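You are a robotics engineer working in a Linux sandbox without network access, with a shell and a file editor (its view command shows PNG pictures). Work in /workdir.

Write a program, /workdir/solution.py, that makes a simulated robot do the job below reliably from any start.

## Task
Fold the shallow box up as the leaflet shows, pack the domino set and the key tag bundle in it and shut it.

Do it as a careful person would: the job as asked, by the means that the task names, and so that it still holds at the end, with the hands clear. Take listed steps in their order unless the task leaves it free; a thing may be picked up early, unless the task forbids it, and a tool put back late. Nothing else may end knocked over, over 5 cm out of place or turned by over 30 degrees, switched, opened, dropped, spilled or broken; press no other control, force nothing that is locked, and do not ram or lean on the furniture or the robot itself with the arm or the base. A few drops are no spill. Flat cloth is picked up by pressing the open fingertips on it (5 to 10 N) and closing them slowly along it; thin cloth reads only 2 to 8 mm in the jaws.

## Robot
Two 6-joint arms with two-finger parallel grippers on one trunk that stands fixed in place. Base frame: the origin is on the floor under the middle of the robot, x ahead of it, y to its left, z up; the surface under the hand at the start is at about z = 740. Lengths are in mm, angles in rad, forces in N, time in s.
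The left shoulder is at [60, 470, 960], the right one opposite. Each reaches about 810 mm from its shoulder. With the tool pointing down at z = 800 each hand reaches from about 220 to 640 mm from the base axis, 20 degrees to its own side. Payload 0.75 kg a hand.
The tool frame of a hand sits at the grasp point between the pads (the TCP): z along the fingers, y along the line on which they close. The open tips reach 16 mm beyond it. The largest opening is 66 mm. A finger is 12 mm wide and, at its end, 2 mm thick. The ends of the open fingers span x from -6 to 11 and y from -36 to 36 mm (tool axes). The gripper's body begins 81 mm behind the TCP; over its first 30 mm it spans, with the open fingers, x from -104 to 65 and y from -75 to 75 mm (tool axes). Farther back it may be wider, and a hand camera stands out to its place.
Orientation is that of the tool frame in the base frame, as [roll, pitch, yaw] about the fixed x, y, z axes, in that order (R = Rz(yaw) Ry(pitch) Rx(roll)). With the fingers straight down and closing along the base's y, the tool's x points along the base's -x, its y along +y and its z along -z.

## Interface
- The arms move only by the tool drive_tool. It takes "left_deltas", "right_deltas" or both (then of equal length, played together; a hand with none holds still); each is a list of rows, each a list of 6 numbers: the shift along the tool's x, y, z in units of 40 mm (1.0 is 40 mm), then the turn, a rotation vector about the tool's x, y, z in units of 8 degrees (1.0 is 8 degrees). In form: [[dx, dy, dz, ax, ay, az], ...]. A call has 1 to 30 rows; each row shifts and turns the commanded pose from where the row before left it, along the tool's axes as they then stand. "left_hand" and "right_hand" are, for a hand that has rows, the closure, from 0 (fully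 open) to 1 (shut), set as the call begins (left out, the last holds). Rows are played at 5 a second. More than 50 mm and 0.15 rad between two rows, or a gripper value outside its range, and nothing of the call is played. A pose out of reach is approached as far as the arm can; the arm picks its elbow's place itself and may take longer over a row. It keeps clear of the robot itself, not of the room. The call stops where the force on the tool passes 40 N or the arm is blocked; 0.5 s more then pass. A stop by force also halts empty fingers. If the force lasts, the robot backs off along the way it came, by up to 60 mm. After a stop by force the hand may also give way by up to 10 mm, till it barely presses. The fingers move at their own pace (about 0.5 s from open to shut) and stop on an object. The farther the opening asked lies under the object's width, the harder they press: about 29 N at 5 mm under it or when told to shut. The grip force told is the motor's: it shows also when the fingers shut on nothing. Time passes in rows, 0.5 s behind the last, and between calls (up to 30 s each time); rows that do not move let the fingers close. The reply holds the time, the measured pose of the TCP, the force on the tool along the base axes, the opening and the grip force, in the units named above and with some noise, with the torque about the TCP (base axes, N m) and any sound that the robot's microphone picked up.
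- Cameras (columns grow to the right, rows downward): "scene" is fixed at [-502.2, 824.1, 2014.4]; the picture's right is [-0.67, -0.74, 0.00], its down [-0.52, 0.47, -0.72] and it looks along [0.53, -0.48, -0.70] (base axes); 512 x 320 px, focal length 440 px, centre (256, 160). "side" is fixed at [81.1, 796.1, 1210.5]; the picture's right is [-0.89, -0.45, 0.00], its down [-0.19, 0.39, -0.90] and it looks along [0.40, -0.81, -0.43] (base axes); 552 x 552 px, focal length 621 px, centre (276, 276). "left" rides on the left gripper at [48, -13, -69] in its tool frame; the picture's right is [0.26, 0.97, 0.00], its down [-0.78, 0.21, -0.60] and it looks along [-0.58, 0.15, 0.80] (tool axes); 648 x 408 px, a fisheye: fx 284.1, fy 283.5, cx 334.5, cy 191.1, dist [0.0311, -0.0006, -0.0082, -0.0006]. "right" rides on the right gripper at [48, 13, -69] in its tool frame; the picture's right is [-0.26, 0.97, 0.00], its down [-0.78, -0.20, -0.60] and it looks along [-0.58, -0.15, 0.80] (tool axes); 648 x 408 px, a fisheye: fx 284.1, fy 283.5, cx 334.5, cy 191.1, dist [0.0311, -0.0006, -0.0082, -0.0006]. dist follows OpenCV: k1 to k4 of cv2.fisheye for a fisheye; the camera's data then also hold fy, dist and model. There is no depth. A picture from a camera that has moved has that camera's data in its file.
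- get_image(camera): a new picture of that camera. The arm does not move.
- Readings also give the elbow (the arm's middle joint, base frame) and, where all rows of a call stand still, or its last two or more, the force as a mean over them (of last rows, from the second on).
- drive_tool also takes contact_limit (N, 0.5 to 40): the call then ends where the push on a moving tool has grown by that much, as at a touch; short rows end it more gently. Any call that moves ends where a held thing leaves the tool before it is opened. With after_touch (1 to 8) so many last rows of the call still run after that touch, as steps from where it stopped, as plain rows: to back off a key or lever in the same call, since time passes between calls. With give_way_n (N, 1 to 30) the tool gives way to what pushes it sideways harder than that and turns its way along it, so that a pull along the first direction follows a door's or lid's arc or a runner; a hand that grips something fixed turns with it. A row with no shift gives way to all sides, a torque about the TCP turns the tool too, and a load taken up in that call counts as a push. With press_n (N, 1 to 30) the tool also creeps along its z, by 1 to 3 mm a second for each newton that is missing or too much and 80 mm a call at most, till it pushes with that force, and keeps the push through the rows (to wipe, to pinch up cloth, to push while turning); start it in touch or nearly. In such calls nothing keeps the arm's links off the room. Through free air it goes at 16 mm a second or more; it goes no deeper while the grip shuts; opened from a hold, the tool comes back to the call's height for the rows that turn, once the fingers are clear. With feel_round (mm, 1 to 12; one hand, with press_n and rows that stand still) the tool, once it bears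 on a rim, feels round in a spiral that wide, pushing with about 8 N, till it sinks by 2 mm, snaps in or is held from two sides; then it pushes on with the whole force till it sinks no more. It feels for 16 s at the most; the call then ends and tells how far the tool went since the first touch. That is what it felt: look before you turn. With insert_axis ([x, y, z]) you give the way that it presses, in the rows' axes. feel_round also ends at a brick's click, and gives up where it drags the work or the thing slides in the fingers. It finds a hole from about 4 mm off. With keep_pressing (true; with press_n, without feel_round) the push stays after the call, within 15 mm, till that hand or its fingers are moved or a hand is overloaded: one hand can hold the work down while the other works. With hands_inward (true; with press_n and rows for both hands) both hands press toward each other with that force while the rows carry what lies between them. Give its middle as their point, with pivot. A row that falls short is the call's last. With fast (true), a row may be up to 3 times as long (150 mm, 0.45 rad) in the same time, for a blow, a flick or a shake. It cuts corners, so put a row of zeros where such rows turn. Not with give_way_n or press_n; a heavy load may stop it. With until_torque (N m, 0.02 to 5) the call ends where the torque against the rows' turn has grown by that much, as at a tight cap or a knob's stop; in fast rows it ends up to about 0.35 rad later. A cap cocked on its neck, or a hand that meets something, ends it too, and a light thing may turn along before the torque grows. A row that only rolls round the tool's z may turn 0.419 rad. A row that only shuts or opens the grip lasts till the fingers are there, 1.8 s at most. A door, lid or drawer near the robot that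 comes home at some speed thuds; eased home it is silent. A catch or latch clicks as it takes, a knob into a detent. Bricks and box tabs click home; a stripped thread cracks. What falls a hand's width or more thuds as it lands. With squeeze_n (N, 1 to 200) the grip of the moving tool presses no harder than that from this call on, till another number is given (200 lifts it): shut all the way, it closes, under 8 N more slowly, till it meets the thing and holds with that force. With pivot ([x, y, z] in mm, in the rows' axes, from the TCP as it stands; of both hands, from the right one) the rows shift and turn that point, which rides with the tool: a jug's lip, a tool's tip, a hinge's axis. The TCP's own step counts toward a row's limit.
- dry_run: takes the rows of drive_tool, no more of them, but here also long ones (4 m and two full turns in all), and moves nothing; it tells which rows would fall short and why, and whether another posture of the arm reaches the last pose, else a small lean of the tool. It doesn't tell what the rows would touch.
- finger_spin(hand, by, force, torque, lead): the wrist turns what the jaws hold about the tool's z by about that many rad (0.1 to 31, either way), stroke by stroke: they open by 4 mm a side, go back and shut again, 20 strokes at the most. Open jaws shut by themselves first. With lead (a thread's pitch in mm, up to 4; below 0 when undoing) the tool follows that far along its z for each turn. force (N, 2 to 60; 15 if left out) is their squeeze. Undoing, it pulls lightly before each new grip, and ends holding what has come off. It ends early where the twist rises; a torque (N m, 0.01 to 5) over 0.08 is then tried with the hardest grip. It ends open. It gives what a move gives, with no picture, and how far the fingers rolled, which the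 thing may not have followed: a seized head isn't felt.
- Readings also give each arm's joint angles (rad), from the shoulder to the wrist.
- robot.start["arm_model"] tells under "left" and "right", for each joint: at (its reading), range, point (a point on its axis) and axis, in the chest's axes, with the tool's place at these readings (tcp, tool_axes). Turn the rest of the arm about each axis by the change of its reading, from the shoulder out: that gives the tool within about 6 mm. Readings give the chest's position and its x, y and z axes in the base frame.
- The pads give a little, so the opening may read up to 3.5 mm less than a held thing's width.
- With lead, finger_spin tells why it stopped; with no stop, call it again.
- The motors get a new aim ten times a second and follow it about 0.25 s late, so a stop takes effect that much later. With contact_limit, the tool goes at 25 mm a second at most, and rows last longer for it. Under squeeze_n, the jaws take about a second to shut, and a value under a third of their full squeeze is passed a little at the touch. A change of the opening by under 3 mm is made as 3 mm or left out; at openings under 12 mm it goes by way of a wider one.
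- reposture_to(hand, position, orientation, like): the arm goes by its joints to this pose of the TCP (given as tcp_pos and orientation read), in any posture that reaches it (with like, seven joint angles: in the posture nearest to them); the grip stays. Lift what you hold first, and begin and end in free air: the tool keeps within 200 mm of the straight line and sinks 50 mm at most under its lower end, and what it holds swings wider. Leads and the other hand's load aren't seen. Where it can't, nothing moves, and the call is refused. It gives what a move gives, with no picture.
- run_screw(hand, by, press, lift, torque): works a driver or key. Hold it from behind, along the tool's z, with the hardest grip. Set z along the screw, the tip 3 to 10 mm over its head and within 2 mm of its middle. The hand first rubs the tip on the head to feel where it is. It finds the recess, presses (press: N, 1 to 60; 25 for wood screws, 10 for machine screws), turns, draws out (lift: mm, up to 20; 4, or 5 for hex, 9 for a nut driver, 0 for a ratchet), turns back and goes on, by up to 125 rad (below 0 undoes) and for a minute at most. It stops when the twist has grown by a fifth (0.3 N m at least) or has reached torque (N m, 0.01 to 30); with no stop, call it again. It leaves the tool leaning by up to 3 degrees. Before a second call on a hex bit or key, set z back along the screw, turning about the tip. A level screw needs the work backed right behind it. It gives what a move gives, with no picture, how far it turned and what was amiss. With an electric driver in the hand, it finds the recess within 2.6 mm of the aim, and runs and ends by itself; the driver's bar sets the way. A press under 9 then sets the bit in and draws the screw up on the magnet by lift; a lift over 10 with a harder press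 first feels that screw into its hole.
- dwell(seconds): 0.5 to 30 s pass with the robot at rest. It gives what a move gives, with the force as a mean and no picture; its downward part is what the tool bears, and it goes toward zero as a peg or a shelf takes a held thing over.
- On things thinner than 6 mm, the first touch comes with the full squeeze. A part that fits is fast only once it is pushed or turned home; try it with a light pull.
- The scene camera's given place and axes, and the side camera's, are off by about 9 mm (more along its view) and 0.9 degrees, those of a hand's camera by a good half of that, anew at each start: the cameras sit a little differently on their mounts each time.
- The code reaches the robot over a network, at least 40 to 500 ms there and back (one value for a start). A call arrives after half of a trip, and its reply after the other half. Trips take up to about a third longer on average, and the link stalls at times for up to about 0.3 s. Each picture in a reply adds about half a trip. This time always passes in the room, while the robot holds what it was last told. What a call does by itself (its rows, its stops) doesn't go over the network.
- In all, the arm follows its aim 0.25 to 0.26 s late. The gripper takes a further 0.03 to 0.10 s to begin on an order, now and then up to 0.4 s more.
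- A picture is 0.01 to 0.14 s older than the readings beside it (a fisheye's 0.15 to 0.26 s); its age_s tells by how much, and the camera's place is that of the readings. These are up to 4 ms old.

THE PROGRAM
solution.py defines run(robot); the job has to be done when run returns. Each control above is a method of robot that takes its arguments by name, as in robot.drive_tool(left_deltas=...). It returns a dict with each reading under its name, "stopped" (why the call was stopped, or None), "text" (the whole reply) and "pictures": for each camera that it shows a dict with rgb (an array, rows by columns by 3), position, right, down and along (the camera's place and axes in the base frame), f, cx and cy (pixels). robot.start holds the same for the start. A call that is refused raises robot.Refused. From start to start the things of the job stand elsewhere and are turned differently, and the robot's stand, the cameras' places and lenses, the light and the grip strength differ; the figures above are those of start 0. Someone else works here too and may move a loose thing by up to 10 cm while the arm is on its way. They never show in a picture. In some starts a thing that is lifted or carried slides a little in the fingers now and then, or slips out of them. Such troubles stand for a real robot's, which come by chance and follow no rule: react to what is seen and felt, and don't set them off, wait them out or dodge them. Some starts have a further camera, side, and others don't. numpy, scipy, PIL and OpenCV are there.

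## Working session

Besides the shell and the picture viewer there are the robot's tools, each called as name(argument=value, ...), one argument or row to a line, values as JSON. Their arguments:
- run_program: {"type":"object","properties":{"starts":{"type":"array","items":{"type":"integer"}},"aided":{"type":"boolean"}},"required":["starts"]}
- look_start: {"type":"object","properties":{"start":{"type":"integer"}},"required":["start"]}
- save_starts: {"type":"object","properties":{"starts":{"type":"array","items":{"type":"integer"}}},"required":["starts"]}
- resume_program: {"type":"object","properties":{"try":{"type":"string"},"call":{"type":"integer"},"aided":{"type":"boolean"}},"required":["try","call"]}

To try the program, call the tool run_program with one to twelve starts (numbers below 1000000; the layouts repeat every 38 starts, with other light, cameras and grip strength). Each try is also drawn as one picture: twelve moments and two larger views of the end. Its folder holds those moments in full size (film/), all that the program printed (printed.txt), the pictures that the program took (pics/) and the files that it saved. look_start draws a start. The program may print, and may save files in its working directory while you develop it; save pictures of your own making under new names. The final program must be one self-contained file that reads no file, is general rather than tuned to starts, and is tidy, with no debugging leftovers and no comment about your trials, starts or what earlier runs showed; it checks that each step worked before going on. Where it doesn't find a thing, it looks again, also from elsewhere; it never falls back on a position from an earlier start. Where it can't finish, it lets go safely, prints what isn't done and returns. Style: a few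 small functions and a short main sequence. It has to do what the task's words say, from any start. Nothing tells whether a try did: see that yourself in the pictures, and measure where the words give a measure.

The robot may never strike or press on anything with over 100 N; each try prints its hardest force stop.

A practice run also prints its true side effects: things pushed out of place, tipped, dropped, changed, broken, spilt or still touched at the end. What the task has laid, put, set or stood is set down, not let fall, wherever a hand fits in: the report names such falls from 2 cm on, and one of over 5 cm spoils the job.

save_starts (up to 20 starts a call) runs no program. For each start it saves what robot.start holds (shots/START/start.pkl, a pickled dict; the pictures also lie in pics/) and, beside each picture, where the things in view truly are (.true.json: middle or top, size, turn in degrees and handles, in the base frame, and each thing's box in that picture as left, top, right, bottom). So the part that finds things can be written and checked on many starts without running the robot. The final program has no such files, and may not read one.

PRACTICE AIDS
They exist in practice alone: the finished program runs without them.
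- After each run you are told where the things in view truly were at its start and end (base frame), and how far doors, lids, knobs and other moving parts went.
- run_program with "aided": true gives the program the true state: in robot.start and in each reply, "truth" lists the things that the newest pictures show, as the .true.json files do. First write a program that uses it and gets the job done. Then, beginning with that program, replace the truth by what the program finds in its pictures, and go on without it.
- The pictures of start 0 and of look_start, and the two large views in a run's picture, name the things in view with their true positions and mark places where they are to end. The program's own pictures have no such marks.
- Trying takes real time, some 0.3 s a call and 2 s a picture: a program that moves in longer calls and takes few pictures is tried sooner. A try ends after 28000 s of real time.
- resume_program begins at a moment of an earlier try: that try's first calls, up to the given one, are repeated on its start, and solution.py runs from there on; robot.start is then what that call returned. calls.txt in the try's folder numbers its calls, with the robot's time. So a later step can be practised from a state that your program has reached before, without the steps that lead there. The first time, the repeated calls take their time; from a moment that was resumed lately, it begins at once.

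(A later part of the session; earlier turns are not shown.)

```bash
cd /workdir; cat src/skills.py
```

```text
# ---------------------------------------------------------------- working the card

class Hinge:
    """A crease as a hand works it: a point on it, the way its flap points when flat, and the flap's length."""

    def __init__(self, u, v, outward, length, z=CARD / 2):
        self.origin, self.outward, self.length, self.axis = vec(u, v, z), outward, length, np.cross(outward, Z)

    def turn(self, angle):
        return turn(self.axis, angle)

    def along(self, angle):
        return self.turn(angle) @ self.outward

    def point(self, r, angle, outside=0.0):
        return self.origin + r * self.along(angle) + outside * self.along(angle - 90)

    def angle(self, p):
        """How far the flap is folded if p lies on its outer face."""
        across, up = (p - self.origin) @ -self.outward, p[2] - self.origin[2]
        return 180 - np.degrees(np.arctan2(up, across) - np.arcsin(1.5 / max(np.hypot(up, across), 2)))


CREASES = {'inner': Hinge(0, -138.4, -V, 47.1), 'flap': Hinge(0, 284.6, V, 40.4),
           **{('side', s): Hinge(76.5 * s, -58, s * U, 49.8) for s in (1, -1)},
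           **{('wing', s): Hinge(72 * s, 235, s * U, 41.3) for s in (1, -1)}}


def corner_towards(R, direction):
    """The end of the shut fingertips' edge that lies towards a direction."""
    return vec(8 if R[:, 0] @ direction > 0 else -5, 0, 16)


def pinch(arm, part):
    arm.go(grip=0, hold=3)
    dbg(part, arm)
    check(1 < arm.width < 6, f'the {part} is not between the fingers')


def pin(arm, box, force=21):
    """Pin the base to the table with the back hand's shut fingers, leaning out of the other hand's way."""
    way = box.way((0, 64, CARD), tool(0, 40, -90), tip())
    if arm.push[2] > 1 - force or np.linalg.norm(arm.where() - way.p) > 12:
        rest(arm.other)
        arm.hover(way, grip=0)
        arm.press(way, force)


def prise(arm, box, hinge, yaw, most):
    """Break a flat crease: one fingertip pins the card behind it, the other takes the flap's edge and tips it up.

    Both tips hold by friction alone, and the outer one only if it reaches right down to the table. The hand
    leans over in stages, up to `most` degrees. Tells how far it got, and whether the flap stayed on the finger."""
    length, inward, anchor = hinge.length, -hinge.outward, hinge.point(-10, 0, -1.5)
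    width, lean, p = length + 16, -5.0, anchor.copy()

    def way(F):
        return box.way(p, hinge.turn(lean) @ tool(yaw), finger(tool(yaw), inward, width + 2), F)

    def bear(push=0, weight=22, **jaws):
        arm.go(way(push * inward - (weight + 2) * Z), swing=2, **jaws)
        p[2] -= np.clip(weight - arm.force[2], -10, 5) / 10
        trace(f'{arm.width - length:.1f}/{arm.force[2]:.0f}' if jaws else f'{arm.torque @ box.axes @ hinge.axis / -arm.force[2]:.0f}')

    def rock(step):
        """Lean until the weight is on the inner tip or, leaning back, on the outer one."""
        nonlocal lean
        while -7 < lean < 1 and np.sign(step) * arm.torque @ box.axes @ hinge.axis > -12 * arm.force[2]:
            lean += step
            bear()
    arm.hover(way(0 * Z), grip=width)
    arm.press(way(0 * Z), 20)
    p = box.local(arm.target())
    rock(0.35)
    p[:2], width = anchor[:2], length + 9
    bear(grip=length - 4, squeeze=10, hold=6)
    width = arm.width
    bear(grip=width + 1, hold=3)
    rock(-0.3)
    bear(4, 23, grip=width - 4, squeeze=10, hold=5)
    width, p[:2] = arm.width, box.local(arm.where(finger(tool(yaw), inward, arm.width + 2)))[:2]
    trace(f'b{(hinge.origin - p) @ hinge.outward:.1f} |')
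    for lean, squeeze, weight in ((3, 9, 25), (9, 10, 26), (14, 10, 27), (19, 10, 27), (24, 10, 27), (30, 9, 26),
                                  (38, 8, 24), (45, 7, 22)):
        before = arm.width
        bear(4, weight, grip=length - 3.5, squeeze=squeeze)
        held = lean < 5 or arm.width > before - 3.3
        at_crease = arm.width < length + (lean - 36) / 10
        if not held or at_crease or lean >= most:
            break
    arm.rig.wait(3)
    dbg(f'prise {lean}', arm)
    reached, lean, p = lean, min(lean, 24), box.local(arm.where())
    arm.go(Way(arm.where(), None, None, -15 * Z), grip=width + 3, hold=2)
    arm.go(way(-8 * Z), squeeze=200, hold=1)
    if reached > 30 and not held:      # the inner tip may be stuck in the crease: lever it out against the flap
        width = 20
        arm.go(way(-6 * Z), grip=width, hold=2)
        while lean > -16 and arm.reaches(way(0 * Z)):
            lean -= 2
            bear(0, 13)
    arm.rise(80)
    return reached, held


def sweep(arm, box, hinge, end=163):
    """Lift a broken side by its edge with shut fingers, push it over and hold it there to set.

    Its ears make it hard to press down at the end."""
    length, R = hinge.length, tool()
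    at = corner_towards(R, -hinge.outward)

    def way(angle, down=0):
        torque, depth = 22 + angle, np.interp(angle, (0, 30, 110, 140), (8, 11, 9, 8))
        if angle < 100:
            pull = torque / length * hinge.along(angle + 90) - 3 * np.cos(np.radians(angle)) * hinge.along(angle)
            return box.way(hinge.point(length, angle, 1.5) - depth * hinge.along(100), R, at, pull)
        pull = torque / (length - depth) * hinge.along(angle + 90)
        return box.way(hinge.point(length - depth, angle, 1.5), R, at, pull + down * hinge.along(255))
    first = box.local(way(18).p)
    first[2] = max(first[2], 6)
    start = first + 8 * hinge.outward
    arm.hover(way(18)._replace(p=box.world(start)), grip=0)
    arm.go(box.way(start + 12 * Z))
    arm.go(box.way(start), box.way(first), *map(way, range(24, 151, 6)), step=8, hold=1)
    for down in range(4, 25, 4):
        arm.go(way(end, down), step=5, hold=1)
        trace(f'{hinge.angle(box.local(arm.where())):.0f}/{arm.force[2]:.0f}')
        if hinge.angle(box.local(arm.where())) > end - 5 or arm.force[2] > 27:
            break
    arm.rig.wait(10)
    reached = hinge.angle(box.local(arm.where())) > end - 12
    dbg('swept', arm)
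    arm.go(*(box.way(hinge.point(length - 6, angle, 1.5), F=(angle - 90) / 20 * hinge.along(angle + 90))
             for angle in np.linspace(end - 10, 95, 5)),
           box.way(hinge.point(length - 6, 76, 3)), box.way(hinge.point(length + 45, 84, 8)))
    return reached


def twist_ear(arm, box, s):
    """Pinch a front ear and twist it well past square, keeping its side upright."""
    def way(angle, side=91, height=21):
        lean, twist = turn(V, s * (90 - side)), turn(Z, -s * angle)
        p = vec(76.5 * s, -78.2, 1.5) + lean @ (twist @ (-36 * V) + height * Z)
        return box.way(p, lean @ twist @ tool(90 * s), tip())
    start = max(-25, box.angles['front ear', s])
    arm.hover(way(start, 94), grip=58)
    arm.go(way(start, 94))
    pinch(arm, 'ear')
    arm.go(*map(way, np.linspace(start, 152, 24)), swing=8, hold=1)
    arm.rig.wait(8)
    dbg('twisted', arm)
    arm.go(*map(way, np.linspace(152, 90, 9)), swing=8)
    arm.go(way(90), way(90), way(90, height=80), grip=22)


FRONT = Hinge(0, -81.6, -V, 49.9)


def on_inner_wall(r, wall, top, inner):
    """A point on the inner wall's outer face; its angle and that of the wall's top count from the front wall."""
    return FRONT.point(49.9, wall) + 6.9 * FRONT.along(wall + top) + FRONT.point(r, wall + inner, 1.5) - FRONT.origin


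def lift_front(arm, box, width):
    """Raise the front wall by the inner wall's edge, the jaws opening on the way."""
    def way(wall, width=0):
        inner = min(15 + 0.67 * wall, 42)
        tilt, depth = np.interp(wall + inner, (15, 88, 132), (-30, -25, 0)), np.interp(wall, (0, 30, 90), (6, 12, 16))
        R = FRONT.turn(tilt) @ tool()
        at_edge = on_inner_wall(47.1, wall, inner / 2, inner) + depth * FRONT.along(tilt - 63) + 2 * FRONT.along(tilt)
        on_face = on_inner_wall(47.1 - depth, wall, inner / 2, inner) + 2 * FRONT.along(wall + inner - 90)
        pull = (0.5 + wall / 60) * FRONT.along(wall + 90) - 2 * np.cos(np.radians(wall)) * FRONT.along(wall)
        blend = np.clip((wall + inner - tilt - 117) / 10, 0, 1)
        return box.way(at_edge + blend * (on_face - at_edge), R, finger(R, V, width), pull)
    start = box.local(way(0).p) - 8 * V
    arm.hover(way(0)._replace(p=box.world(start)), grip=0)
    arm.go(box.way(start + 10 * Z))
    arm.go(box.way(start), way(0), step=5)
    arm.go(*map(way, range(3, 61, 3)))
    arm.go(*(way(wall, width) for wall in range(63, 91, 3)), grip=width)


def roll_top(arm, box):
    """Roll the wall's top over the ears, pressing close to its crease so that this is the one that gives."""
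    width = 26
    lift_front(arm, box, width)
    dbg('wall up', arm)
    inner, outer = (finger(tool(), side, width) for side in (V, -V))
    arm.go(*(box.way(on_inner_wall(32, 90, 16, angle), FRONT.turn(1.25 * (45 - angle)) @ tool(), inner,
                     4 * FRONT.along(angle + 180)) for angle in (50, 55, 60, 65)), hold=1)
    for top, angle, tilt, F in ((20, 65, -33, (0, 5, -13)), (45, 90, -22, (0, 5, -13)), (70, 115, -10, (0, 3, -12)),
                                (92, 132, 0, (0, 1, -11))):
        arm.go(box.way(on_inner_wall(10, 90, top, angle), FRONT.turn(tilt) @ tool(), outer, F), step=3, swing=4, hold=1)
    arm.rig.wait(8)
    dbg('rolled', arm)
    arm.go(box.way(on_inner_wall(11, 90, 60, 95)), box.way((0, -85, 110)), step=12)


def tuck_inner_wall(arm, box):
    """Stand the front wall up with one finger, fold the inner wall down with the other and pinch them together."""
    def way(p, tilt, width, F=(0, 0, 0)):
        return box.way(p, FRONT.turn(tilt) @ tool(), finger(tool(), -V, width), F)
    start = FRONT.point(40, 40, 5)
    arm.hover(way(start - 55 * V, -40, OPEN), grip=OPEN)
    arm.go(way(start, -40, OPEN))
    arm.go(*(way(FRONT.point(40, wall, 1.5), -40, OPEN, max(0, wall - 50) / 10 * FRONT.along(wall + 90))
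             for wall in range(45, 91, 9)), hold=1)
    for width, tilt, z, down in ((55, -40, 41, 0), (45, -32, 41, 0), (42, -14, 37, 2), (38, 0, 32, 2), (33, 0, 20, 4),
                                 (33, 0, 9, 3), (25, 0, 9, 1), (17, 0, 9, 1)):
        arm.go(way((0, -83.1, z), tilt, width, (0, 1, -down)), grip=width, swing=4, step=5, hold=1)
    dbg('deep', arm)
    arm.go(way((0, -78.5, 11.5), 0, 0), grip=0, hold=3)      # the inner wall rises as it comes upright
    dbg('pinched', arm)
    check(arm.width < 12, 'the inner wall does not fold down')
    for width, squeeze in ((0, 12), (10.5, 200), (0, 6)):      # the tabs find their slots as the pinch eases
        room = np.clip(box.local(arm.where())[2] - 7.5, 0, 1.5)
        arm.go(Way(arm.where() - room * Z, None, None, -6 * Z), grip=width, squeeze=squeeze, hold=5)
        if arm.rig.clicks:
            break
    arm.bear(0 * Z)
    arm.go(grip=24, squeeze=200, hold=1)
    arm.go(way((0, -78.5, 11), 0, 0), grip=40)
    arm.rise(100)


def press_top(arm, box):
    """Press the front wall's top until the tabs are home in their slots."""
    p = vec(0, -74, 53)
    arm.hover(box.way(p, tool(90), tip()), grip=0)
    arm.go(box.way(p + 8 * Z), box.way(p), step=8)
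    for force in (6, 13, 20):
        arm.go(box.way(p - force / 8 * Z, F=-force * Z), hold=2)
    dbg('pressed', arm)
    arm.rise(100)


def clamp(arm, box, s=0):
    """Hold the box by one of its sides, else by its front wall."""
    p, R, least, most = (vec(76.5 * s, -25, 26), tool(-90, 35, 90), 1, 6) if s else (vec(0, -78, 26), tool(), 4, 14)
    arm.hover(box.way(p, R, tip()), grip=36)
    arm.go(box.way(p))
    arm.go(grip=0, hold=3)
    dbg('clamp', arm)
    check(least < arm.width < most, 'the wall is not between the fingers')
    arm.go(box.way(p, F=-10 * Z))


def unclamp(arm):
    arm.go(Way(arm.target() + 2 * Z, None, None, np.zeros(3)), grip=30, hold=2)
    arm.rise(90)


def push_ear(arm, box, s):
    """Push a back ear round by its top edge, well past square."""
    hinge, R, at = vec(76.5 * s, 78.2, 49), tool(90, 18, -55), vec(2.5, 0, 2)

    def way(angle, force=0):
        along, ahead = turn(Z, s * angle) @ V, turn(Z, s * (angle + 90)) @ V
        return box.way(hinge + 36 * along - 10 * ahead, R, at, force * ahead)
    arm.hover(way(-66), grip=0, height=110)
    arm.go(way(-66))
    arm.go(*(way(angle, np.clip((angle + 50) / 25, 0, 2)) for angle in range(-56, 165, 10)), way(166, 3), hold=1)
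    arm.rig.wait(9)
    dbg('pushed', arm)
    arm.go(*(way(angle, (angle - 90) / 35) for angle in range(150, 80, -15)), way(85))
    arm.rise(120)


# ---------------------------------------------------------------- the lid

BACK = Hinge(0, 81.6, V, 202)      # the back wall and the lid, taken as one flap
LID = Hinge(0, 81.6, V, 152.8, z=51.7)      # the lid on the upright back wall, shut at 180 degrees


LEANING = 66, 14      # the angles of the back wall and of the lid on it while the wings are folded


def lid_frame(box, wall, lid):
    """Where the lid is with these angles of the back wall's crease and its own."""
    return Frame.through(vec(0, 131.8, CARD / 2), box.world(BACK.point(50.2, wall)), box.pose[2], wall + lid)


def holding_lid(box, wall, lid):
    """The way of a hand that holds the lid from its end, leaning towards the robot for reach."""
    return lid_frame(box, wall, lid).way(box.held, turn(U, -90) @ tool(0, 24), tip())


def holding_flap(box, wall, angle, r=18):
    """The way of a hand that holds the flap at an angle to the lid, which bends a little as it lifts the back wall."""
    flap = CREASES['flap']
    return lid_frame(box, wall, wall / 5).way(flap.point(r, angle), flap.turn(angle - 90) @ tool(), tip())


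def lift_by_flap(arm, box, *end):
    """Take the standing flap and move it to these angles of the back wall and of the flap."""
    start = box.opening / 1.15, box.angles['flap']
    arm.hover(holding_flap(box, *start, 90), grip=36, height=90 + 3.5 * box.opening)
    arm.go(holding_flap(box, *start))
    pinch(arm, 'flap')
    arm.go(*(holding_flap(box, *angles) for angles in np.linspace(start, end, 14)))


def release_flap(arm, box, wall, angle):
    arm.go(*(holding_flap(box, wall, angle, r) for r in (18, 18, 80)), grip=30)


def lift_lid(arm, box):
    """Slide one finger under the lid, lift the lid on it, pinch it across its flap and stand the back wall up."""
    def way(r, angle, outside=1.5):
        R = BACK.turn(max(angle + 10, 45) - 90) @ tool(0, np.interp(angle, (45, 62), (0, 24)))
        p = BACK.point(r, angle, outside)
        return box.way(vec(*p[:2], max(p[2], 5.5)), R, finger(R, V, OPEN))
    start = box.opening
    first = way(262, start, 20)
    arm.hover(first, OPEN, max(90, first.p[2] - TABLE + 30))
    arm.go(first._replace(p=first.p + 10 * Z))
    arm.go(first, way(205, start, 20), step=8)
    dbg('under', arm)
    arm.go(*(way(np.interp(angle, (3, 12, 40), (201, 190, 175)), angle)
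             for angle in np.linspace(start + 3, 62, 16)), hold=1)
    dbg('scooped', arm)
    pinch(arm, 'lid')
    box.held[0] = box.local(arm.where())[0]
    arm.go(holding_lid(box, 72, 5), holding_lid(box, 82, 0))
    arm.rig.wait(3)
    dbg('upright!', arm)
    arm.go(holding_lid(box, *LEANING))


def push_wing(arm, box, s):
    """Push a wing of the held lid over with shut fingers and hold it there to set.

    Both arms give by centimetres, so the holding one braces, and each move makes up for what the last one missed."""
    hinge, holder, lid, end = CREASES['wing', s], arm.other, lid_frame(box, *LEANING), 163 - 2 * s
    at, miss = corner_towards(tool(), -hinge.outward), lid.local(holder.where()) - box.held

    def push(angle, load=1):
        lean, depth = np.interp(angle, (60, 120), (0, 20)), np.interp(angle, (40, 120), (14, 11))
        p = hinge.point(hinge.length, angle, 1.5) - depth * hinge.along(max(angle, 103 + lean))
        F = load * (min(0.6 + angle / 70, 1.9) * hinge.along(angle + 90) - max(0, 2.6 - angle / 35) * hinge.along(angle))
        for _ in range(4):
            holder.go(lid.way(box.held, F=-F))
            arm.go(lid.way(p + miss, hinge.turn(lean) @ tool(), F=F), step=10, hold=1)
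            check(holder.width > 1, 'the lid has slipped out of the hand')
            felt = lid.local(arm.where()) - lid.local(holder.where()) + box.held
            miss[:] += 0.7 * (p - felt)
            dbg(f'w{angle:.0f} felt {hinge.angle(felt):.0f} e{I(felt - p)} m{I(miss)} h{I(lid.local(holder.where()) - box.held)}')
            if np.linalg.norm((p - felt)[::2]) < (5 if angle < end else 3):
                break
        return hinge.angle(felt)
    outside, start = hinge.point(hinge.length + 12, 0), box.angles['wing', s]
    arm.jump(lid.way(outside + 90 * Z, tool(), at))
    arm.go(lid.way(outside + miss), grip=0)
    push(start, 0)
    reached = [push(angle) for angle in np.linspace(start + 5, end, 10)][-1]
    check(reached > end - 10, 'the wing does not fold over')
    arm.rig.wait(10)
    dbg('held')
    for angle, load in ((145, 0.7), (128, 0.45), (114, 0.2)):
        push(angle, load)
    arm.go(lid.way(hinge.point(hinge.length + 12, 95, 3) + miss), step=6)
    dbg('off')
    arm.go(lid.way(outside + 90 * Z, tool()))
    dbg('done!', holder)


def twist_flap(arm, box):
    """Shift the grip from the lid to its flap, and open the lid wide while the flap stays up."""
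    arm.go(holding_lid(box, 58, 12), holding_lid(box, 50, 10))
    arm.go(grip=12, hold=2)
    arm.go(holding_flap(box, 50, 0), hold=1)
    pinch(arm, 'flap')
    arm.go(*(holding_flap(box, *angles) for angles in np.linspace((50, 0), (1, 110), 24)), hold=1)
    arm.rig.wait(10)
    dbg('twisted!', arm)
    arm.go(*(holding_flap(box, 1, angle) for angle in range(100, 65, -8)))
    release_flap(arm, box, 1, 66)


def break_back(arm, box):
    """Lift the lid by its flap far enough for it to stay off the table."""
    lift_by_flap(arm, box, 42, 70)
    arm.rig.wait(6)
    dbg('lifted', arm)
    arm.go(*(holding_flap(box, wall, 66) for wall in (35, 29, 23, 17, 12)))
    release_flap(arm, box, 12, 66)


def swing_lid(rig, box):
    """Raise the back wall and swing the lid most of the way over, while the front hand keeps the box from sliding."""
    R = BACK.turn(-42) @ tool(90)
    at = corner_towards(R, -V)

    def rising(angle):
        depth, blend = np.interp(angle, (7, 50, 70), (20, 22, 35)), np.clip((angle - 60) / 10, 0, 1)
        at_edge, on_face = BACK.point(202, angle) + depth * BACK.along(-116), BACK.point(202 - depth, angle, 1.5)
        pull = 0.7 * BACK.along(angle + 90) - np.cos(np.radians(angle)) * BACK.along(angle)
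        return box.way(at_edge + blend * (on_face - at_edge), R, at, pull)

    def falling(angle):
        r = 117 - 1.3 * max(0, angle - 25)
        return box.way(LID.point(r, 90 + angle, 1.5), R, at, 82 / r * LID.along(200 + 0.6 * angle))
    start = box.local(rising(12).p) + 35 * V
    rig.back.go(box.way(box.local(rig.back.where()) + vec(0, 40, 10)), box.way(start + vec(0, 15, 60), R, at),
                box.way(start), grip=0, swing=8)
    rig.back.go(*map(rising, range(12, 61, 3)))
    dbg('60', rig.back)
    unclamp(rig.front)
    rig.front.go(box.way((0, -135, 80), tool(0, 48, 90)))
    rig.front.go(box.way((0, -110, 30)), box.way((0, -86, 30)), grip=0)
    rig.back.go(*map(rising, range(63, 91, 3)))
    rig.back.go(*map(falling, range(5, 66, 5)))
    dbg('65', rig.back, rig.front)
    check(rig.back.where()[2] - rig.back.target()[2] < 15, 'a wing has caught on a side')
    rig.front.go(box.way((0, -145, 40)), box.way((0, -150, 110)))


def tuck_flap(rig, box):
    """Cup the lid's front corner between the jaws, bend the flap in behind the front wall and lower the lid."""
    front, back, width = rig.front, rig.back, 58
    upper, lower = (finger(tool(), side, width) for side in (V, -V))

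    def cup(gap, flap, outside=0, inward=0):
        p = LID.point(152.8, 180 - gap) + 24 * LID.along(180 - gap + flap) + (1.5 + outside) * LID.along(90 - gap + flap)
        tilt = np.degrees(np.arcsin((LID.point(0, 180 - gap, 1.5) - p) @ LID.along(90 - gap) / width)) - gap
        return box.way(p + inward * V, LID.turn(tilt) @ tool(), lower, -0.4 * Z)
    first = cup(20, 64, outside=8)
    front.go(first._replace(p=first.p + 35 * Z, F=np.zeros(3)), first, grip=width)
    dbg('cup', front, back)
    back.go(box.way(box.local(back.where()) + vec(0, 10, 20)), *map(box.way, ((0, 105, 70), (0, 100, 32), (0, 85, 32))))
    back.go(box.way((0, 84, 32), F=-1.8 * V))
    inward = 5
    front.go(cup(20, 75, inward=1), cup(19, 92, inward=3), cup(18, 106, inward=inward), step=3, hold=1)
    for _ in range(6):
        short = box.local(back.where())[1] - 83.1 + box.local(cup(18, 106).p)[1] - box.local(front.where())[1]
        dbg(f'push {short:.1f}', front, back)
        if short < 1.2:
            break
        inward += 1.5 * short
        front.go(cup(18, 106, inward=inward), step=3, hold=1)
    front.go(cup(14, 106, inward=inward), cup(11, 105, inward=inward), step=3, hold=1)
    dbg('in', front, back)
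    back.go(box.way((0, 84, 32), F=-0.5 * V))
    front.go(box.way(LID.point(124, 170, 1.5), None, upper, -0.5 * Z), step=4)
    dbg('free', front, back)
    for force in (1, 2, 3, 4, 5.5, 7, 9):
        front.go(box.way(LID.point(124, 180, 1.5), F=-force * Z), step=4, hold=1)
        dbg(f'press {force}', front)
        if box.local(front.where())[2] < 52.5:
            break
    rig.wait(8)
    back.go(box.way((0, 95, 35)), box.way((0, 200, 150)))
    front.go(box.way(LID.point(124, 180, 8)), box.way((0, -60, 120)))
```

```bash
cd /workdir; cat src/core.py; cat src/main.py
```

```text
"""Fold a mailer box up from its flat blank, pack two things in it and shut it.

Lengths are in mm, angles in degrees (joints in rad), forces in N. The box's frame has u across it, v towards
the lid and z up from the table. All is planned with the lid on the robot's left; where it lies on the right,
the world is mirrored and the hands swap roles.
"""
from collections import namedtuple
from contextlib import suppress
from itertools import product

import cv2
import numpy as np
from scipy.spatial.transform import Rotation

TABLE = 740.0
U, V, Z = np.eye(3)


class Failed(Exception):
    """A step did not work."""


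def check(condition, trouble):
    if not condition:
        raise Failed(trouble)


# ---------------------------------------------------------------- geometry

def vec(*values):
    return np.array(values, float)


def turn(axis, degrees=1.0):
    return cv2.Rodrigues(np.radians(degrees) * np.asarray(axis, float))[0]


def rotvec(R):
    return Rotation.from_matrix(R).as_rotvec()


def unit(v):
    return v / np.maximum(np.linalg.norm(v, axis=-1, keepdims=True), 1e-9)


def tool(yaw=0, tilt=0, towards=0):
    """Fingers down, closing along v turned by yaw, then tilted to point towards a heading."""
    return turn(turn(Z, towards) @ -V, tilt) @ turn(Z, yaw) @ np.diag([-1.0, 1.0, -1.0])


def tip(y=0.0):
    """A fingertip in tool axes, y from the middle of the jaws."""
    return vec(2.5, y, 16)


def finger(R, direction, width):
    """Of a hand's two fingertips, the one that lies towards a direction."""
    return tip(np.sign(R[:, 1] @ direction) * width / 2)


# The point `at` of the tool goes to p with orientation R and pushes with F. None keeps the last R or at.
Way = namedtuple('Way', 'p R at F')


class Frame:
    """A place on the table, on a floor that lies on it or, pitched about its u, on the raised lid."""

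    def __init__(self, x=0.0, y=0.0, yaw=0.0, floor=0.0, pitch=0.0):
        self.pose, self.height, self.pitch = vec(x, y, yaw), TABLE + floor, pitch

    @classmethod
    def through(cls, point, place, yaw, pitch=0.0):
        """The frame with a yaw and pitch that has one of its points at a place."""
        x, y, z = place - cls(yaw=yaw, pitch=pitch).axes @ point
        return cls(x, y, yaw, z - TABLE, pitch)

    @property
    def axes(self):
        return turn(Z, self.pose[2]) @ turn(U, self.pitch)

    def world(self, p):
        return np.asarray(p, float) @ self.axes.T + [*self.pose[:2], self.height]

    def local(self, p):
        return (p - vec(*self.pose[:2], self.height)) @ self.axes

    def way(self, p, R=None, at=None, F=(0, 0, 0)):
        return Way(self.world(p), None if R is None else self.axes @ R, at, self.axes @ F)


# ---------------------------------------------------------------- arms

UPPER_ARM, FOREARM, HAND, ELBOW_BEND = 305.9, 300.0, 199.8, 0.1974
LOWEST, HIGHEST = vec(-3.05, -1.81, 0.035, -3.05, -1.83, -3.05), vec(3.05, 1.22, 3.1, 3.05, 2.19, 3.05)
STIFFNESS = vec(46, 300, 280, 25, 200, 15) * 1000      # N mm per rad
FRICTION = vec(2.6, 12.8, 6.5, 3.5, 3.8, 2) / 1000     # rad that a joint trails its command
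FLANGE = np.array([[0, 0, 1.0], [0, 1, 0], [-1, 0, 0]])
OPEN = 66


def spin(axis, rad):
    return cv2.Rodrigues(rad * axis)[0]


class Arm:
    """One arm. It plans in true joint angles and makes up for their offsets, sag, friction and give."""

    def __init__(self, rig, side):
        self.rig, self.side = rig, side
        self.name = 'left' if side * rig.mirror[1] > 0 else 'right'
        self.shoulder = vec(60, 470 * side, 960)
        self.errors = np.zeros(15)      # joint offsets, the camera's shift and turn on its mount, the shoulder's shift
        start, M = rig.robot.start, rig.mirror
        R = Rotation.from_euler('xyz', start[self.name + '_orientation']).as_matrix()
        camera = start['pictures'][self.name]
        self.mount = (M * ((np.array(camera['position']) - start[self.name + '_tcp_pos']) @ R),
                      M[:, None] * (R.T @ np.array([camera['right'], camera['down'], camera['along']]).T))
        self.at = tip()
        self.resync()
        self.sent = self.holding(self.aim)

    def chain(self, q):
        """The tool's position and orientation, and a point on each joint's axis with its direction."""
        s, R = -self.side, spin(Z, -self.side * q[0])
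        elbow = self.shoulder + R @ spin(V, q[1] + ELBOW_BEND) @ Z * UPPER_ARM
        fore = R @ spin(V, q[1] + q[2] - np.pi / 2) @ spin(U, s * q[3])
        wrist, hand = elbow + fore[:, 0] * FOREARM, fore @ spin(V, q[4]) @ spin(U, s * q[5])
        axes = [s * Z, R[:, 1], R[:, 1], s * fore[:, 0], fore[:, 1], s * hand[:, 0]]
        points = [self.shoulder, self.shoulder, elbow, wrist, wrist, wrist]
        return wrist + hand[:, 0] * HAND, hand @ FLANGE, np.array(points), np.array(axes)

    def solve(self, p, R):
        """The joint angles for a tool pose, or None."""
        s, w = -self.side, p - R[:, 2] * HAND - self.shoulder - self.errors[12:]
        d = np.linalg.norm(w)
        if not 150 < d < UPPER_ARM + FOREARM - 2:
            return None
        q0 = s * np.arctan2(w[1], w[0])
        q1 = np.arccos(w[2] / d) - np.arccos((UPPER_ARM ** 2 + d * d - FOREARM ** 2) / (2 * UPPER_ARM * d)) - ELBOW_BEND
        q2 = np.arccos((d * d - UPPER_ARM ** 2 - FOREARM ** 2) / (2 * UPPER_ARM * FOREARM)) + ELBOW_BEND
        M = (spin(Z, s * q0) @ spin(V, q1 + q2 - np.pi / 2)).T @ R @ FLANGE.T
        q = vec(q0, q1, q2, s * np.arctan2(M[1, 0], -M[2, 0]), np.arccos(np.clip(M[0, 0], -1, 1)),
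                s * np.arctan2(M[0, 1], M[0, 2]))
        return q if np.all((LOWEST < q - self.offsets) & (q - self.offsets < HIGHEST)) else None

    def sag(self, q):
        """What the command must exceed the joint angles by to carry the arm's weight."""
        _, R, points, axes = self.chain(q)
        masses = [(0.75, points[3] + R[:, 2] * 90), (0.7, points[2:4].mean(0)), (0.8, points[1:3].mean(0))]
        shoulder, elbow = (sum(m * np.cross(p - points[j], Z) @ axes[j] for m, p in masses[:4 - j]) for j in (1, 2))
        return vec(0, 31.4 * shoulder, 21.6 * elbow, 0, 0, 0) / 1e6

    @property
    def other(self):
        return self.rig.arms[self.side < 0]

    @property
    def offsets(self):
        return np.radians(self.errors[:6])

    @property
    def joints(self):
        return np.delete(self.rig.reading[self.name + '_joint angles'], 2)

    @property
    def width(self):
        return self.rig.reading[self.name + '_width']

    @property
    def force(self):
        return self.rig.mirror * self.rig.reading[self.name + '_force']

    @property
    def torque(self):
        return 1000 * self.rig.axial * self.rig.reading[self.name + '_ft_torque']

    def target(self, at=None):
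        return self.goal[0] + self.goal[1] @ (self.at if at is None else at)

    def where(self, at=None):
        p, R = self.chain(self.joints + self.offsets)[:2]
        return p + R @ (self.at if at is None else at) + self.errors[12:]

    def camera(self, joints):
        p, R = self.chain(joints + self.offsets)[:2]
        return p + R @ (self.mount[0] + self.errors[6:9]) + self.errors[12:], R @ turn(self.errors[9:12]) @ self.mount[1]

    def resync(self, q=None):
        """Plan on from the joint angles q, else from where the arm stands."""
        self.aim = self.joints + self.offsets if q is None else q
        p, R = self.chain(self.aim)[:2]
        self.goal, self.push, self.slack = (p + self.errors[12:], R), np.zeros(3), np.zeros(6)

    def holding(self, q):
        """The commanded pose that keeps the arm at the joint angles q."""
        return self.chain(q - self.offsets + self.sag(q))[:2]

    def reaches(self, way):
        p = way.p - way.R @ way.at
        return all(self.solve(p + margin * unit(p - self.shoulder), way.R) is not None for margin in (0, 12))

    def jump(self, way):
        """Go through free air by the joints."""
        q, M = self.solve(way.p - way.R @ way.at, way.R), self.rig.mirror
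        check(q is not None, f'the {self.name} hand cannot reach {way.p.round()}')
        p, R = self.holding(q)
        angles = Rotation.from_matrix(M[:, None] * R * M).as_euler('xyz')
        stop = self.rig.call('reposture_to', hand=self.name, position=(M * p).tolist(), orientation=angles.tolist(),
                             like=np.insert(q - self.offsets, 2, 0).tolist())
        check(not stop, stop)
        self.at, self.sent = way.at, (p, R)
        self.resync(q)

    def command(self, point, R, push):
        """The pose to send so that the tool's point comes there and pushes that hard."""
        q = self.solve(point - R @ self.at, R)
        check(q is not None and abs(q - self.aim).max() < 0.8, f'the {self.name} hand cannot reach {point.round()}')
        _, _, points, axes = self.chain(q)
        aim = q + np.cross(axes, point - points) @ push / STIFFNESS
        self.slack, self.aim = np.clip(self.slack + (aim - self.aim) / 0.002, -1, 1), aim
        return self.chain(aim - self.offsets + self.sag(q) + self.slack * FRICTION)[:2]

    def go(self, *ways, grip=None, squeeze=None, step=30, swing=6, hold=0):
        """Go straight from way to way, by at most step mm and swing degrees a row, then rest for hold rows."""
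        poses = []
        for way in ways:
            (p, R), self.at = self.goal, self.at if way.at is None else way.at
            start, twist = p + R @ self.at, np.zeros(3) if way.R is None else rotvec(R.T @ way.R)
            n = int(max(np.linalg.norm(way.p - start) / step, np.degrees(np.linalg.norm(twist)) / swing) * 0.999) + 1
            poses += [self.command(start + f * (way.p - start), R @ spin(twist, f), self.push + f * (way.F - self.push))
                      for f in np.arange(1, n + 1) / n]
            R = R @ spin(twist, 1)
            self.goal, self.push = (way.p - R @ self.at, R), way.F
        options = {} if grip is None else {self.name + '_hand': float(np.clip(1 - grip / OPEN, 0, 1))}
        if squeeze:
            options['squeeze_n'] = squeeze
        poses = poses or [self.sent]
        self.play(poses + poses[-1:] * hold, options)

    def play(self, poses, options):
        """Send poses as rows. Card that slips off the fingers stops a call; then both arms take up their aims again."""
        while poses:
            rows, done, M, A, other = [], [], self.rig.mirror, self.rig.axial, self.other.sent
            for (p0, R0), (p1, R1) in zip([self.sent] + poses, poses):
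                shift, twist = (p1 - p0) @ R0, rotvec(R0.T @ R1)
                n = int(max(np.linalg.norm(shift) / 48, np.linalg.norm(twist) / 0.145)) + 1
                if len(rows) + n > 30:
                    break
                rows += [[*M * (shift @ spin(twist, i / n)) / 40 / n, *A * np.degrees(twist) / 8 / n] for i in range(n)]
                done.append(len(rows))
            stop = self.rig.call('drive_tool', **{self.name + '_deltas': np.array(rows).tolist()}, **options)
            if not stop:
                self.sent, poses = poses[len(done) - 1], poses[len(done):]
                continue
            check('left the tool' in stop, stop)
            poses = poses[min(np.searchsorted(done, int(stop.split()[3])), len(done) - 1):]
            self.other.play([other], {})

    def bear(self, F):
        """Push with F from where the fingertip has come to rest, so that no error of place adds to the force."""
        self.go(Way(self.where(), None, None, F), hold=1)

    def press(self, way, force):
        """Feel down for the card at a way's point and bear on it."""
        self.go(way._replace(p=way.p + 10 * Z))
        for height in range(4, -13, -2):
            self.go(way._replace(p=way.p + height * Z))
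            if self.force[2] > 12 or self.where()[2] > self.target()[2] + 5:
                return self.bear(-force * Z)
        raise Failed('the card is not where it was expected')

    def lower(self, way, distance):
        """Feel down the last stretch to a way's point. Tells how far over it the hand comes to rest."""
        for above in range(distance, -1, -4):
            self.go(way._replace(p=way.p + above * Z))
            if self.force[2] > 9 and self.where()[2] > self.target()[2] + 2.5:
                break
        return self.where()[2] - way.p[2]

    def rise(self, height):
        """Ease off and go straight up to a height over the table."""
        p = self.target()
        if p[2] < TABLE + height - 1 or self.push.any():
            self.go(*(Way(vec(*p[:2], z), None, None, np.zeros(3)) for z in (p[2], max(p[2], TABLE + height))))

    def hover(self, way, grip, height=90):
        """Go over a way's point through free air, and set the jaws there."""
        self.rise(min(height, 110))
        self.jump(Way(vec(*way.p[:2], TABLE + height), way.R, way.at, np.zeros(3)))
        self.go(grip=grip, squeeze=200)


class Rig:
    """The robot, seen as it is or in a mirror. One arm works at the box's front and one at its back."""

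    def __init__(self, robot):
        self.robot, self.reading, self.clicks = robot, robot.start, 0
        self.edge, self.views = 380, []      # x of the table's front edge, and the pictures that map the table
        self.things = {}                     # where the things to be packed were last seen
        self.face(1)

    def face(self, sign):
        self.mirror, self.axial = vec(1, sign, 1), vec(sign, 1, sign)
        self.front, self.back = self.arms = Arm(self, -1), Arm(self, 1)

    def over_table(self, points):
        """Which points lie over the part of the table that is worked on."""
        return (points[..., 0] > self.edge + 4) & (points[..., 0] < 610) & (abs(points[..., 1]) < 480)

    def call(self, control, **arguments):
        try:
            self.reading = getattr(self.robot, control)(**arguments)
        except self.robot.Refused as refusal:
            return f'refused: {refusal}'
        self.clicks += sum(line.count('click') for line in self.reading['text'].split('\n') if line.startswith('heard'))
        for arm in self.arms if self.reading['stopped'] else ():
            arm.sent = arm.holding(arm.joints + arm.offsets)
        return self.reading['stopped']

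    def wait(self, seconds):
        self.call('dwell', seconds=seconds)


# ---------------------------------------------------------------- moving things

def stations(rig):
    """Where the box is to lie for its front, for its lid and for packing, so that all is in reach.

    The flaps on the near side lie either well on the table or well over its edge, where no finger catches on it."""
    x = np.clip(402, rig.edge + 86, rig.edge + 96) if rig.edge > 290 else max(410, rig.edge + 150)
    beyond = max(0, x - 400)
    return vec(x, -85 - 1.5 * beyond, 0), vec(x, -20 + 0.3 * beyond, 0), vec(400 + 0.9 * beyond, -20 + 0.3 * beyond, 0)


def touch(arm, box, end, force):
    """Press on the hand's end of the box, at a point that it can follow until the box lies at `end`."""
    leans = ((0, 25, 70), (0, 40, 55), (-40, 40, 55), (45, 25, 90))
    spots = (205, 245, 270) if arm.side > 0 else (-20, -50, -105)
    for v, (u, tilt, towards) in product(spots if box.angles['front'] else spots[::-1], leans):
        p, R = vec(u, v, CARD), tool(0, tilt, -arm.side * towards)
        points = [frame.world(p) for frame in (box, end)]
        if all(arm.rig.over_table(q - 12 * U) and q[0] > 275 and arm.reaches(Way(q + z * Z, R, tip(), None))
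               for q in points for z in (0, 90)):
            way = Way(points[0], R, tip(), 0 * Z)
            arm.hover(way, grip=0)
            arm.press(way, force)
            return p
    raise Failed('the box is out of reach')


def slide(arm, points, weight, pull):
    """Draw the card along with the pressing fingertip, which gives a little and bears less as the arm draws in."""
    flat, height = vec(1, 1, 0), arm.target() * Z
    headings = unit(np.diff([arm.target(), *points], axis=0) * flat)
    weight *= 1 + 0.2 * headings[0] @ unit((arm.shoulder - points[0]) * flat)
    arm.go(Way(arm.target(), None, None, pull * headings[0] - weight * Z),
           *(Way(p * flat + height + 2 * heading, None, None, pull * heading - weight * Z)
             for p, heading in zip(points, headings)), step=10)
    trace(f'w{weight:.0f} F{I(arm.force)} e{I((points[-1] - arm.where())[:2])}')
    arm.bear(-4 * Z)
    arm.rise(90)


def drag(rig, box, point, goal):
    """Turn the box square about a fingertip of the front hand, then slide a point of it to a goal with that hand.

    The other hand does the turning by the lid, so only while that lies flat."""
    yaw = box.pose[2] if abs(box.pose[2]) < 2.5 or box.opening > 15 else -np.sign(box.pose[2])
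    end = Frame.through(point, goal, yaw)
    p = touch(rig.front, box, end, 8)
    if yaw != box.pose[2]:
        frames = [Frame.through(p, rig.front.where(), angle) for angle in np.linspace(box.pose[2], yaw, 7)]
        box.pose = frames[0].pose
        q = touch(rig.back, box, frames[-1], 16)
        slide(rig.back, [frame.world(q) for frame in frames[1:]], 20, 7)
        rest(rig.back)
    rig.front.bear(-16 * Z)
    slide(rig.front, [end.world(p)], 18, 4)
    box.pose = end.pose


def place(rig, box, station, arm):
    """Bring the box to one of its stations; what counts is the end that is worked on there."""
    point = (-58, 235, 0)[station] * V
    goal = Frame(*stations(rig)[station]).world(point)
    for _ in range(4):
        locate(arm, box)
        if np.all(abs(box.world(point) - goal) < (7, 10, 1)) and (abs(box.pose[2]) < 4.5 or box.opening > 15):
            return
        rest(*rig.arms)
        drag(rig, box, point, goal)
        rest(arm.other)
    raise Failed('the box does not slide into place')


def holds(arm, name):
    return abs(arm.width - THINGS[name][1:]).min() < 6


def pick_up(arm, name, place, R):
    """Take a thing across its width and lift it."""
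    arm.hover(place.way(12 * Z, R, tip()), grip=min(OPEN, THINGS[name][1] + 18))
    check(arm.lower(place.way(12 * Z), 20) < 6, f'the fingers do not pass the {name}')
    arm.go(grip=0, hold=3)
    dbg('grasp', arm)
    check(holds(arm, name), f'the {name} is not between the fingers')
    arm.rise(90)


def put_down(arm, name, place, R):
    """Carry the thing in the hand to a place and let go of it once it stands."""
    arm.go(place.way(90 * Z, R), swing=8, hold=1)
    check(holds(arm, name), f'the {name} has slipped out of the hand')
    check(arm.lower(place.way(10 * Z), 56) < 16, f'something lies under the {name}')
    dbg('down', arm)
    arm.go(grip=arm.width + 7, hold=2)
    arm.rise(100)


def move_thing(rig, name, source, goal):
    """Move a thing from one place to another; where that fails, it is put back."""
    arm = arm_for(rig, source)
    R = grasp_tool(arm, source)
    pick_up(arm, name, source, R)
    try:
        put_down(arm, name, goal, R)
        rig.things[name] = goal
    except Failed:
        arm.resync()
        if holds(arm, name):
            arm.rise(90)
            put_down(arm, name, source, R)
        raise


# ---------------------------------------------------------------- the steps

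def free_table(rig, box):
    """The part of the table that neither the box nor the hands will pass over."""
    first, _, last = stations(rig)
    seen = cv2.morphologyEx(np.uint8(table_map(rig)), cv2.MORPH_OPEN, np.ones((9, 9)))
    table, (x, y, _) = cv2.fillConvexPoly(seen, cv2.convexHull(cv2.findNonZero(seen)), 1), ROOM.points().T
    busy = np.uint8((abs(x - first[0]) < 150) & (y > first[1] - 235) & (y < last[1] + 360)).T
    for f in np.linspace(0, 1, 10):
        busy |= Box(*box.pose + f * (first - box.pose)).silhouette(vec(0, 0, 1e7), ROOM)
    return table & ~cv2.dilate(busy, np.ones((9, 9)))


def lay_ready(rig, box, name):
    """See that a thing to be packed lies out of the way and in easy reach."""
    free, (length, width, _), source = free_table(rig, box), THINGS[name], find_thing(rig, box, name)
    arm = arm_for(rig, source)
    outline = source.world([(u * length / 2, v * width / 2, 0) for u in (-1, 0, 1) for v in (-1, 1)])
    column, row = np.int32(ROOM.pixels(outline, vec(0, 0, 1e7))).T
    dbg(f'{name} {source.pose} {free[row, column]}')
    if not free[row, column].all() or not np.allclose(grasp_tool(arm, source), GRASP):
        spots = ROOM.points()[cv2.erode(free, np.ones((39, 21))) > 0]
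        spot = spots[np.linalg.norm(spots - vec(440, 430 * arm.side, TABLE), axis=1).argmin()]
        move_thing(rig, name, source, Frame(*spot[:2]))
    rest(arm)


def loosen(rig, box, name):
    """Break a flap's crease so that the flap stands off the table.

    A flap that hangs over the table's edge hardly shows its angle; then what the fingers felt decides."""
    hinge = CREASES[name]
    arm = rig.arms[int(hinge.origin[1] > 0)]
    place(rig, box, int(arm is rig.back), arm)
    box.expected = {name: 10}
    lean, held = prise(arm, box, hinge, -90 * arm.side * abs(hinge.outward[0]), 43 - 1.3 * box.angles[name])
    box.prised[name] += lean
    box.expected[name] = max(box.angles[name], lean / 4)
    if held and box.prised[name] >= 38:
        box.angles[name], box.expected[name] = 15, 25
    locate(arm, box)
    check(box.angles[name] > 14.5, 'the flap slipped off the finger')
    box.loose.add(name)


def raise_side(rig, box, s):
    """Fold a side so far over that it stays up."""
    side, ears = ('side', s), [('front ear', s), ('back ear', s)]
    if side not in box.loose:
        loosen(rig, box, side)
    locate(rig.front, box)
    pin(rig.back, box)
    box.expected = {side: 98, **dict.fromkeys(ears, -45)}
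    reached = sweep(rig.front, box, CREASES[side])
    locate(rig.front, box)
    if box.angles[side] < 35:
        box.loose.remove(side)
        box.angles.update(dict.fromkeys(ears, 0))
    check(reached and box.angles[side] > 88, 'the side does not stay up')


def fold_front_ear(rig, box, s):
    locate(rig.front, box)
    pin(rig.back, box)
    box.expected = {('side', s): 90, ('front ear', s): 87}
    twist_ear(rig.front, box, s)
    locate(rig.front, box)
    check(box.angles['front ear', s] > 65, 'the ear does not stay in')


def fold_back_ear(rig, box, s):
    place(rig, box, 2, rig.back)
    clamp(rig.front, box, s)
    box.expected = {('side', s): 90, ('back ear', s): 103}
    push_ear(rig.back, box, s)
    unclamp(rig.front)
    locate(rig.back, box)
    check(box.angles['back ear', s] > 80, 'the ear does not stay in')


def roll_front(rig, box):
    place(rig, box, 0, rig.front)
    pin(rig.back, box)
    box.expected = {'front': 52, 'top': 54, 'inner': 22}
    roll_top(rig.front, box)
    locate(rig.front, box)
    check(box.angles['front'] > 35 and box.angles['top'] + box.angles['inner'] > 50, 'the front wall is not rolled over')


def lock_front(rig, box):
    locate(rig.front, box)
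    pin(rig.back, box)
    box.expected = {'front': 90, 'top': 90, 'inner': 90}
    if box.angles['front'] < 80 or not rig.clicks:
        tuck_inner_wall(rig.front, box)
    dbg('tucked')
    press_top(rig.front, box)
    locate(rig.front, box)
    check(box.angles['front'] > 80 and rig.clicks, 'the tabs are not in their slots')
    box.angles.update(front=90, top=90, inner=90)


def raise_back(rig, box):
    """Stand the back wall and the lid up. The back hand keeps hold of the lid."""
    place(rig, box, 0, rig.back)
    clamp(rig.front, box)
    if box.angles['flap'] > 40:      # a standing flap would jam between the jaws
        box.expected = {'back': 18, 'lid': 2, 'flap': 5}
        lift_by_flap(rig.back, box, 30, 5)
        release_flap(rig.back, box, 30, 5)
        locate(rig.back, box)
    box.expected = {'back': 46, 'lid': 5, 'flap': 15}
    lift_lid(rig.back, box)
    unclamp(rig.front)


def fold_wings_and_flap(rig, box):
    """Fold the raised lid's wings and flap in. The lid is left wide open for packing."""
    wings = {('wing', s): 97 for s in (1, -1)}
    if not 1 < rig.back.width < 6:
        raise_back(rig, box)
    for wing in wings:
        if box.angles[wing] <= 88:
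            box.expected[wing] = wings[wing]
            push_wing(rig.front, box, wing[1])
    clamp(rig.front, box)
    box.expected['flap'] = 65
    twist_flap(rig.back, box)
    unclamp(rig.front)
    box.angles.update(back=2, lid=0)
    box.expected.update(back=2, lid=0)
    locate(rig.back, box)
    check(box.angles['flap'] > 50 and min(map(box.angles.get, wings)) > 88, 'the wings and the flap do not stay in')


def pack(rig, box, name):
    """Lay a thing across the box, where it leaves room for the other one and for the lid's wings and flap."""
    width, in_front = THINGS[name][1], name == min(THINGS, key=lambda thing: rig.things[thing].pose[1])
    slot = vec(0, width / 2 - 46.5 if in_front else 54 - width / 2, CARD)
    place(rig, box, 2, rig.back)
    for _ in range(4):
        rest(*rig.arms)
        source = find_thing(rig, box, name)
        error = np.r_[(box.local(source.world(0 * Z)) - slot)[:2], (source.pose[2] - box.pose[2] + 90) % 180 - 90]
        dbg(f'{name} off {error}')
        if np.all(abs(error) < (5, 7, 6)):
            return rest(*rig.arms)
        move_thing(rig, name, source, Frame(*box.world(slot)[:2], box.pose[2], CARD))
    raise Failed(f'the {name} does not lie in its place')


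def shut_lid(rig, box):
    place(rig, box, 2, rig.back)
    clamp(rig.front, box)
    box.expected = {'back': 88, 'lid': 92}
    if box.opening < 25:
        break_back(rig.back, box)
    swing_lid(rig, box)
    tuck_flap(rig, box)
    rest(*rig.arms)
    rig.wait(10)
    locate(rig.front, box)
    check(box.angles['back'] + box.angles['lid'] > 172, 'the lid does not stay shut')


STEPS = [
    *((f'lay the {name} ready', lay_ready, name) for name in THINGS),
    *(('break the creases of the tray', loosen, name) for name in (('side', 1), ('side', -1), 'inner')),
    *(('raise the sides', raise_side, s) for s in (1, -1)),
    *(('fold the front ears in', fold_front_ear, s) for s in (1, -1)),
    *(('fold the back ears in', fold_back_ear, s) for s in (1, -1)),
    *(('break the creases of the lid', loosen, name) for name in (('wing', 1), ('wing', -1), 'flap')),
    ('roll the front wall over', roll_front),
    ('lock the front wall', lock_front),
    ('raise the back wall and the lid', raise_back),
    ('fold the wings and the flap in', fold_wings_and_flap),
    *((f'pack the {name}', pack, name) for name in THINGS),
    ('shut the lid', shut_lid)]


# ---------------------------------------------------------------- the whole job

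def let_go(rig):
    """Ease off, open the fingers a little and take both hands away."""
    for arm in rig.arms:
        arm.resync()
    for arm in rig.arms:
        with suppress(Failed):
            arm.go(grip=arm.width + 12 * (arm.width > 1), squeeze=200, hold=3)
            fingers = arm.goal[1][:, 2]
            for _ in range(3 * (arm.target()[2] > TABLE + 110 and fingers[2] > -0.97)):      # draw off the raised lid
                arm.go(Way(arm.target() - 30 * fingers, None, None, np.zeros(3)))
        with suppress(Failed):
            rest(arm)


def attempt(rig, step, *arguments, tries=12):
    """Do a step, again if need be."""
    for _ in range(tries):
        try:
            return step(rig, *arguments)
        except (Failed, ValueError, cv2.error) as trouble:
            reason = trouble
            print(f'{step.__name__}: {trouble}')
            dbg(f'RETRY {trouble}', *rig.arms)
            let_go(rig)
    raise Failed(reason)


def run(robot):
    rig, done = Rig(robot), 0
    try:
        box = attempt(rig, survey, tries=2)
        for done, (_, step, *arguments) in enumerate(STEPS):
            attempt(rig, step, box, *arguments)
    except Failed as trouble:
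        print(f'Stopped: {trouble}. Not done:', ', '.join(dict.fromkeys(step[0] for step in STEPS[done:])))
    else:
        rest(*rig.arms)
        print('The box is folded, packed and shut.')
```

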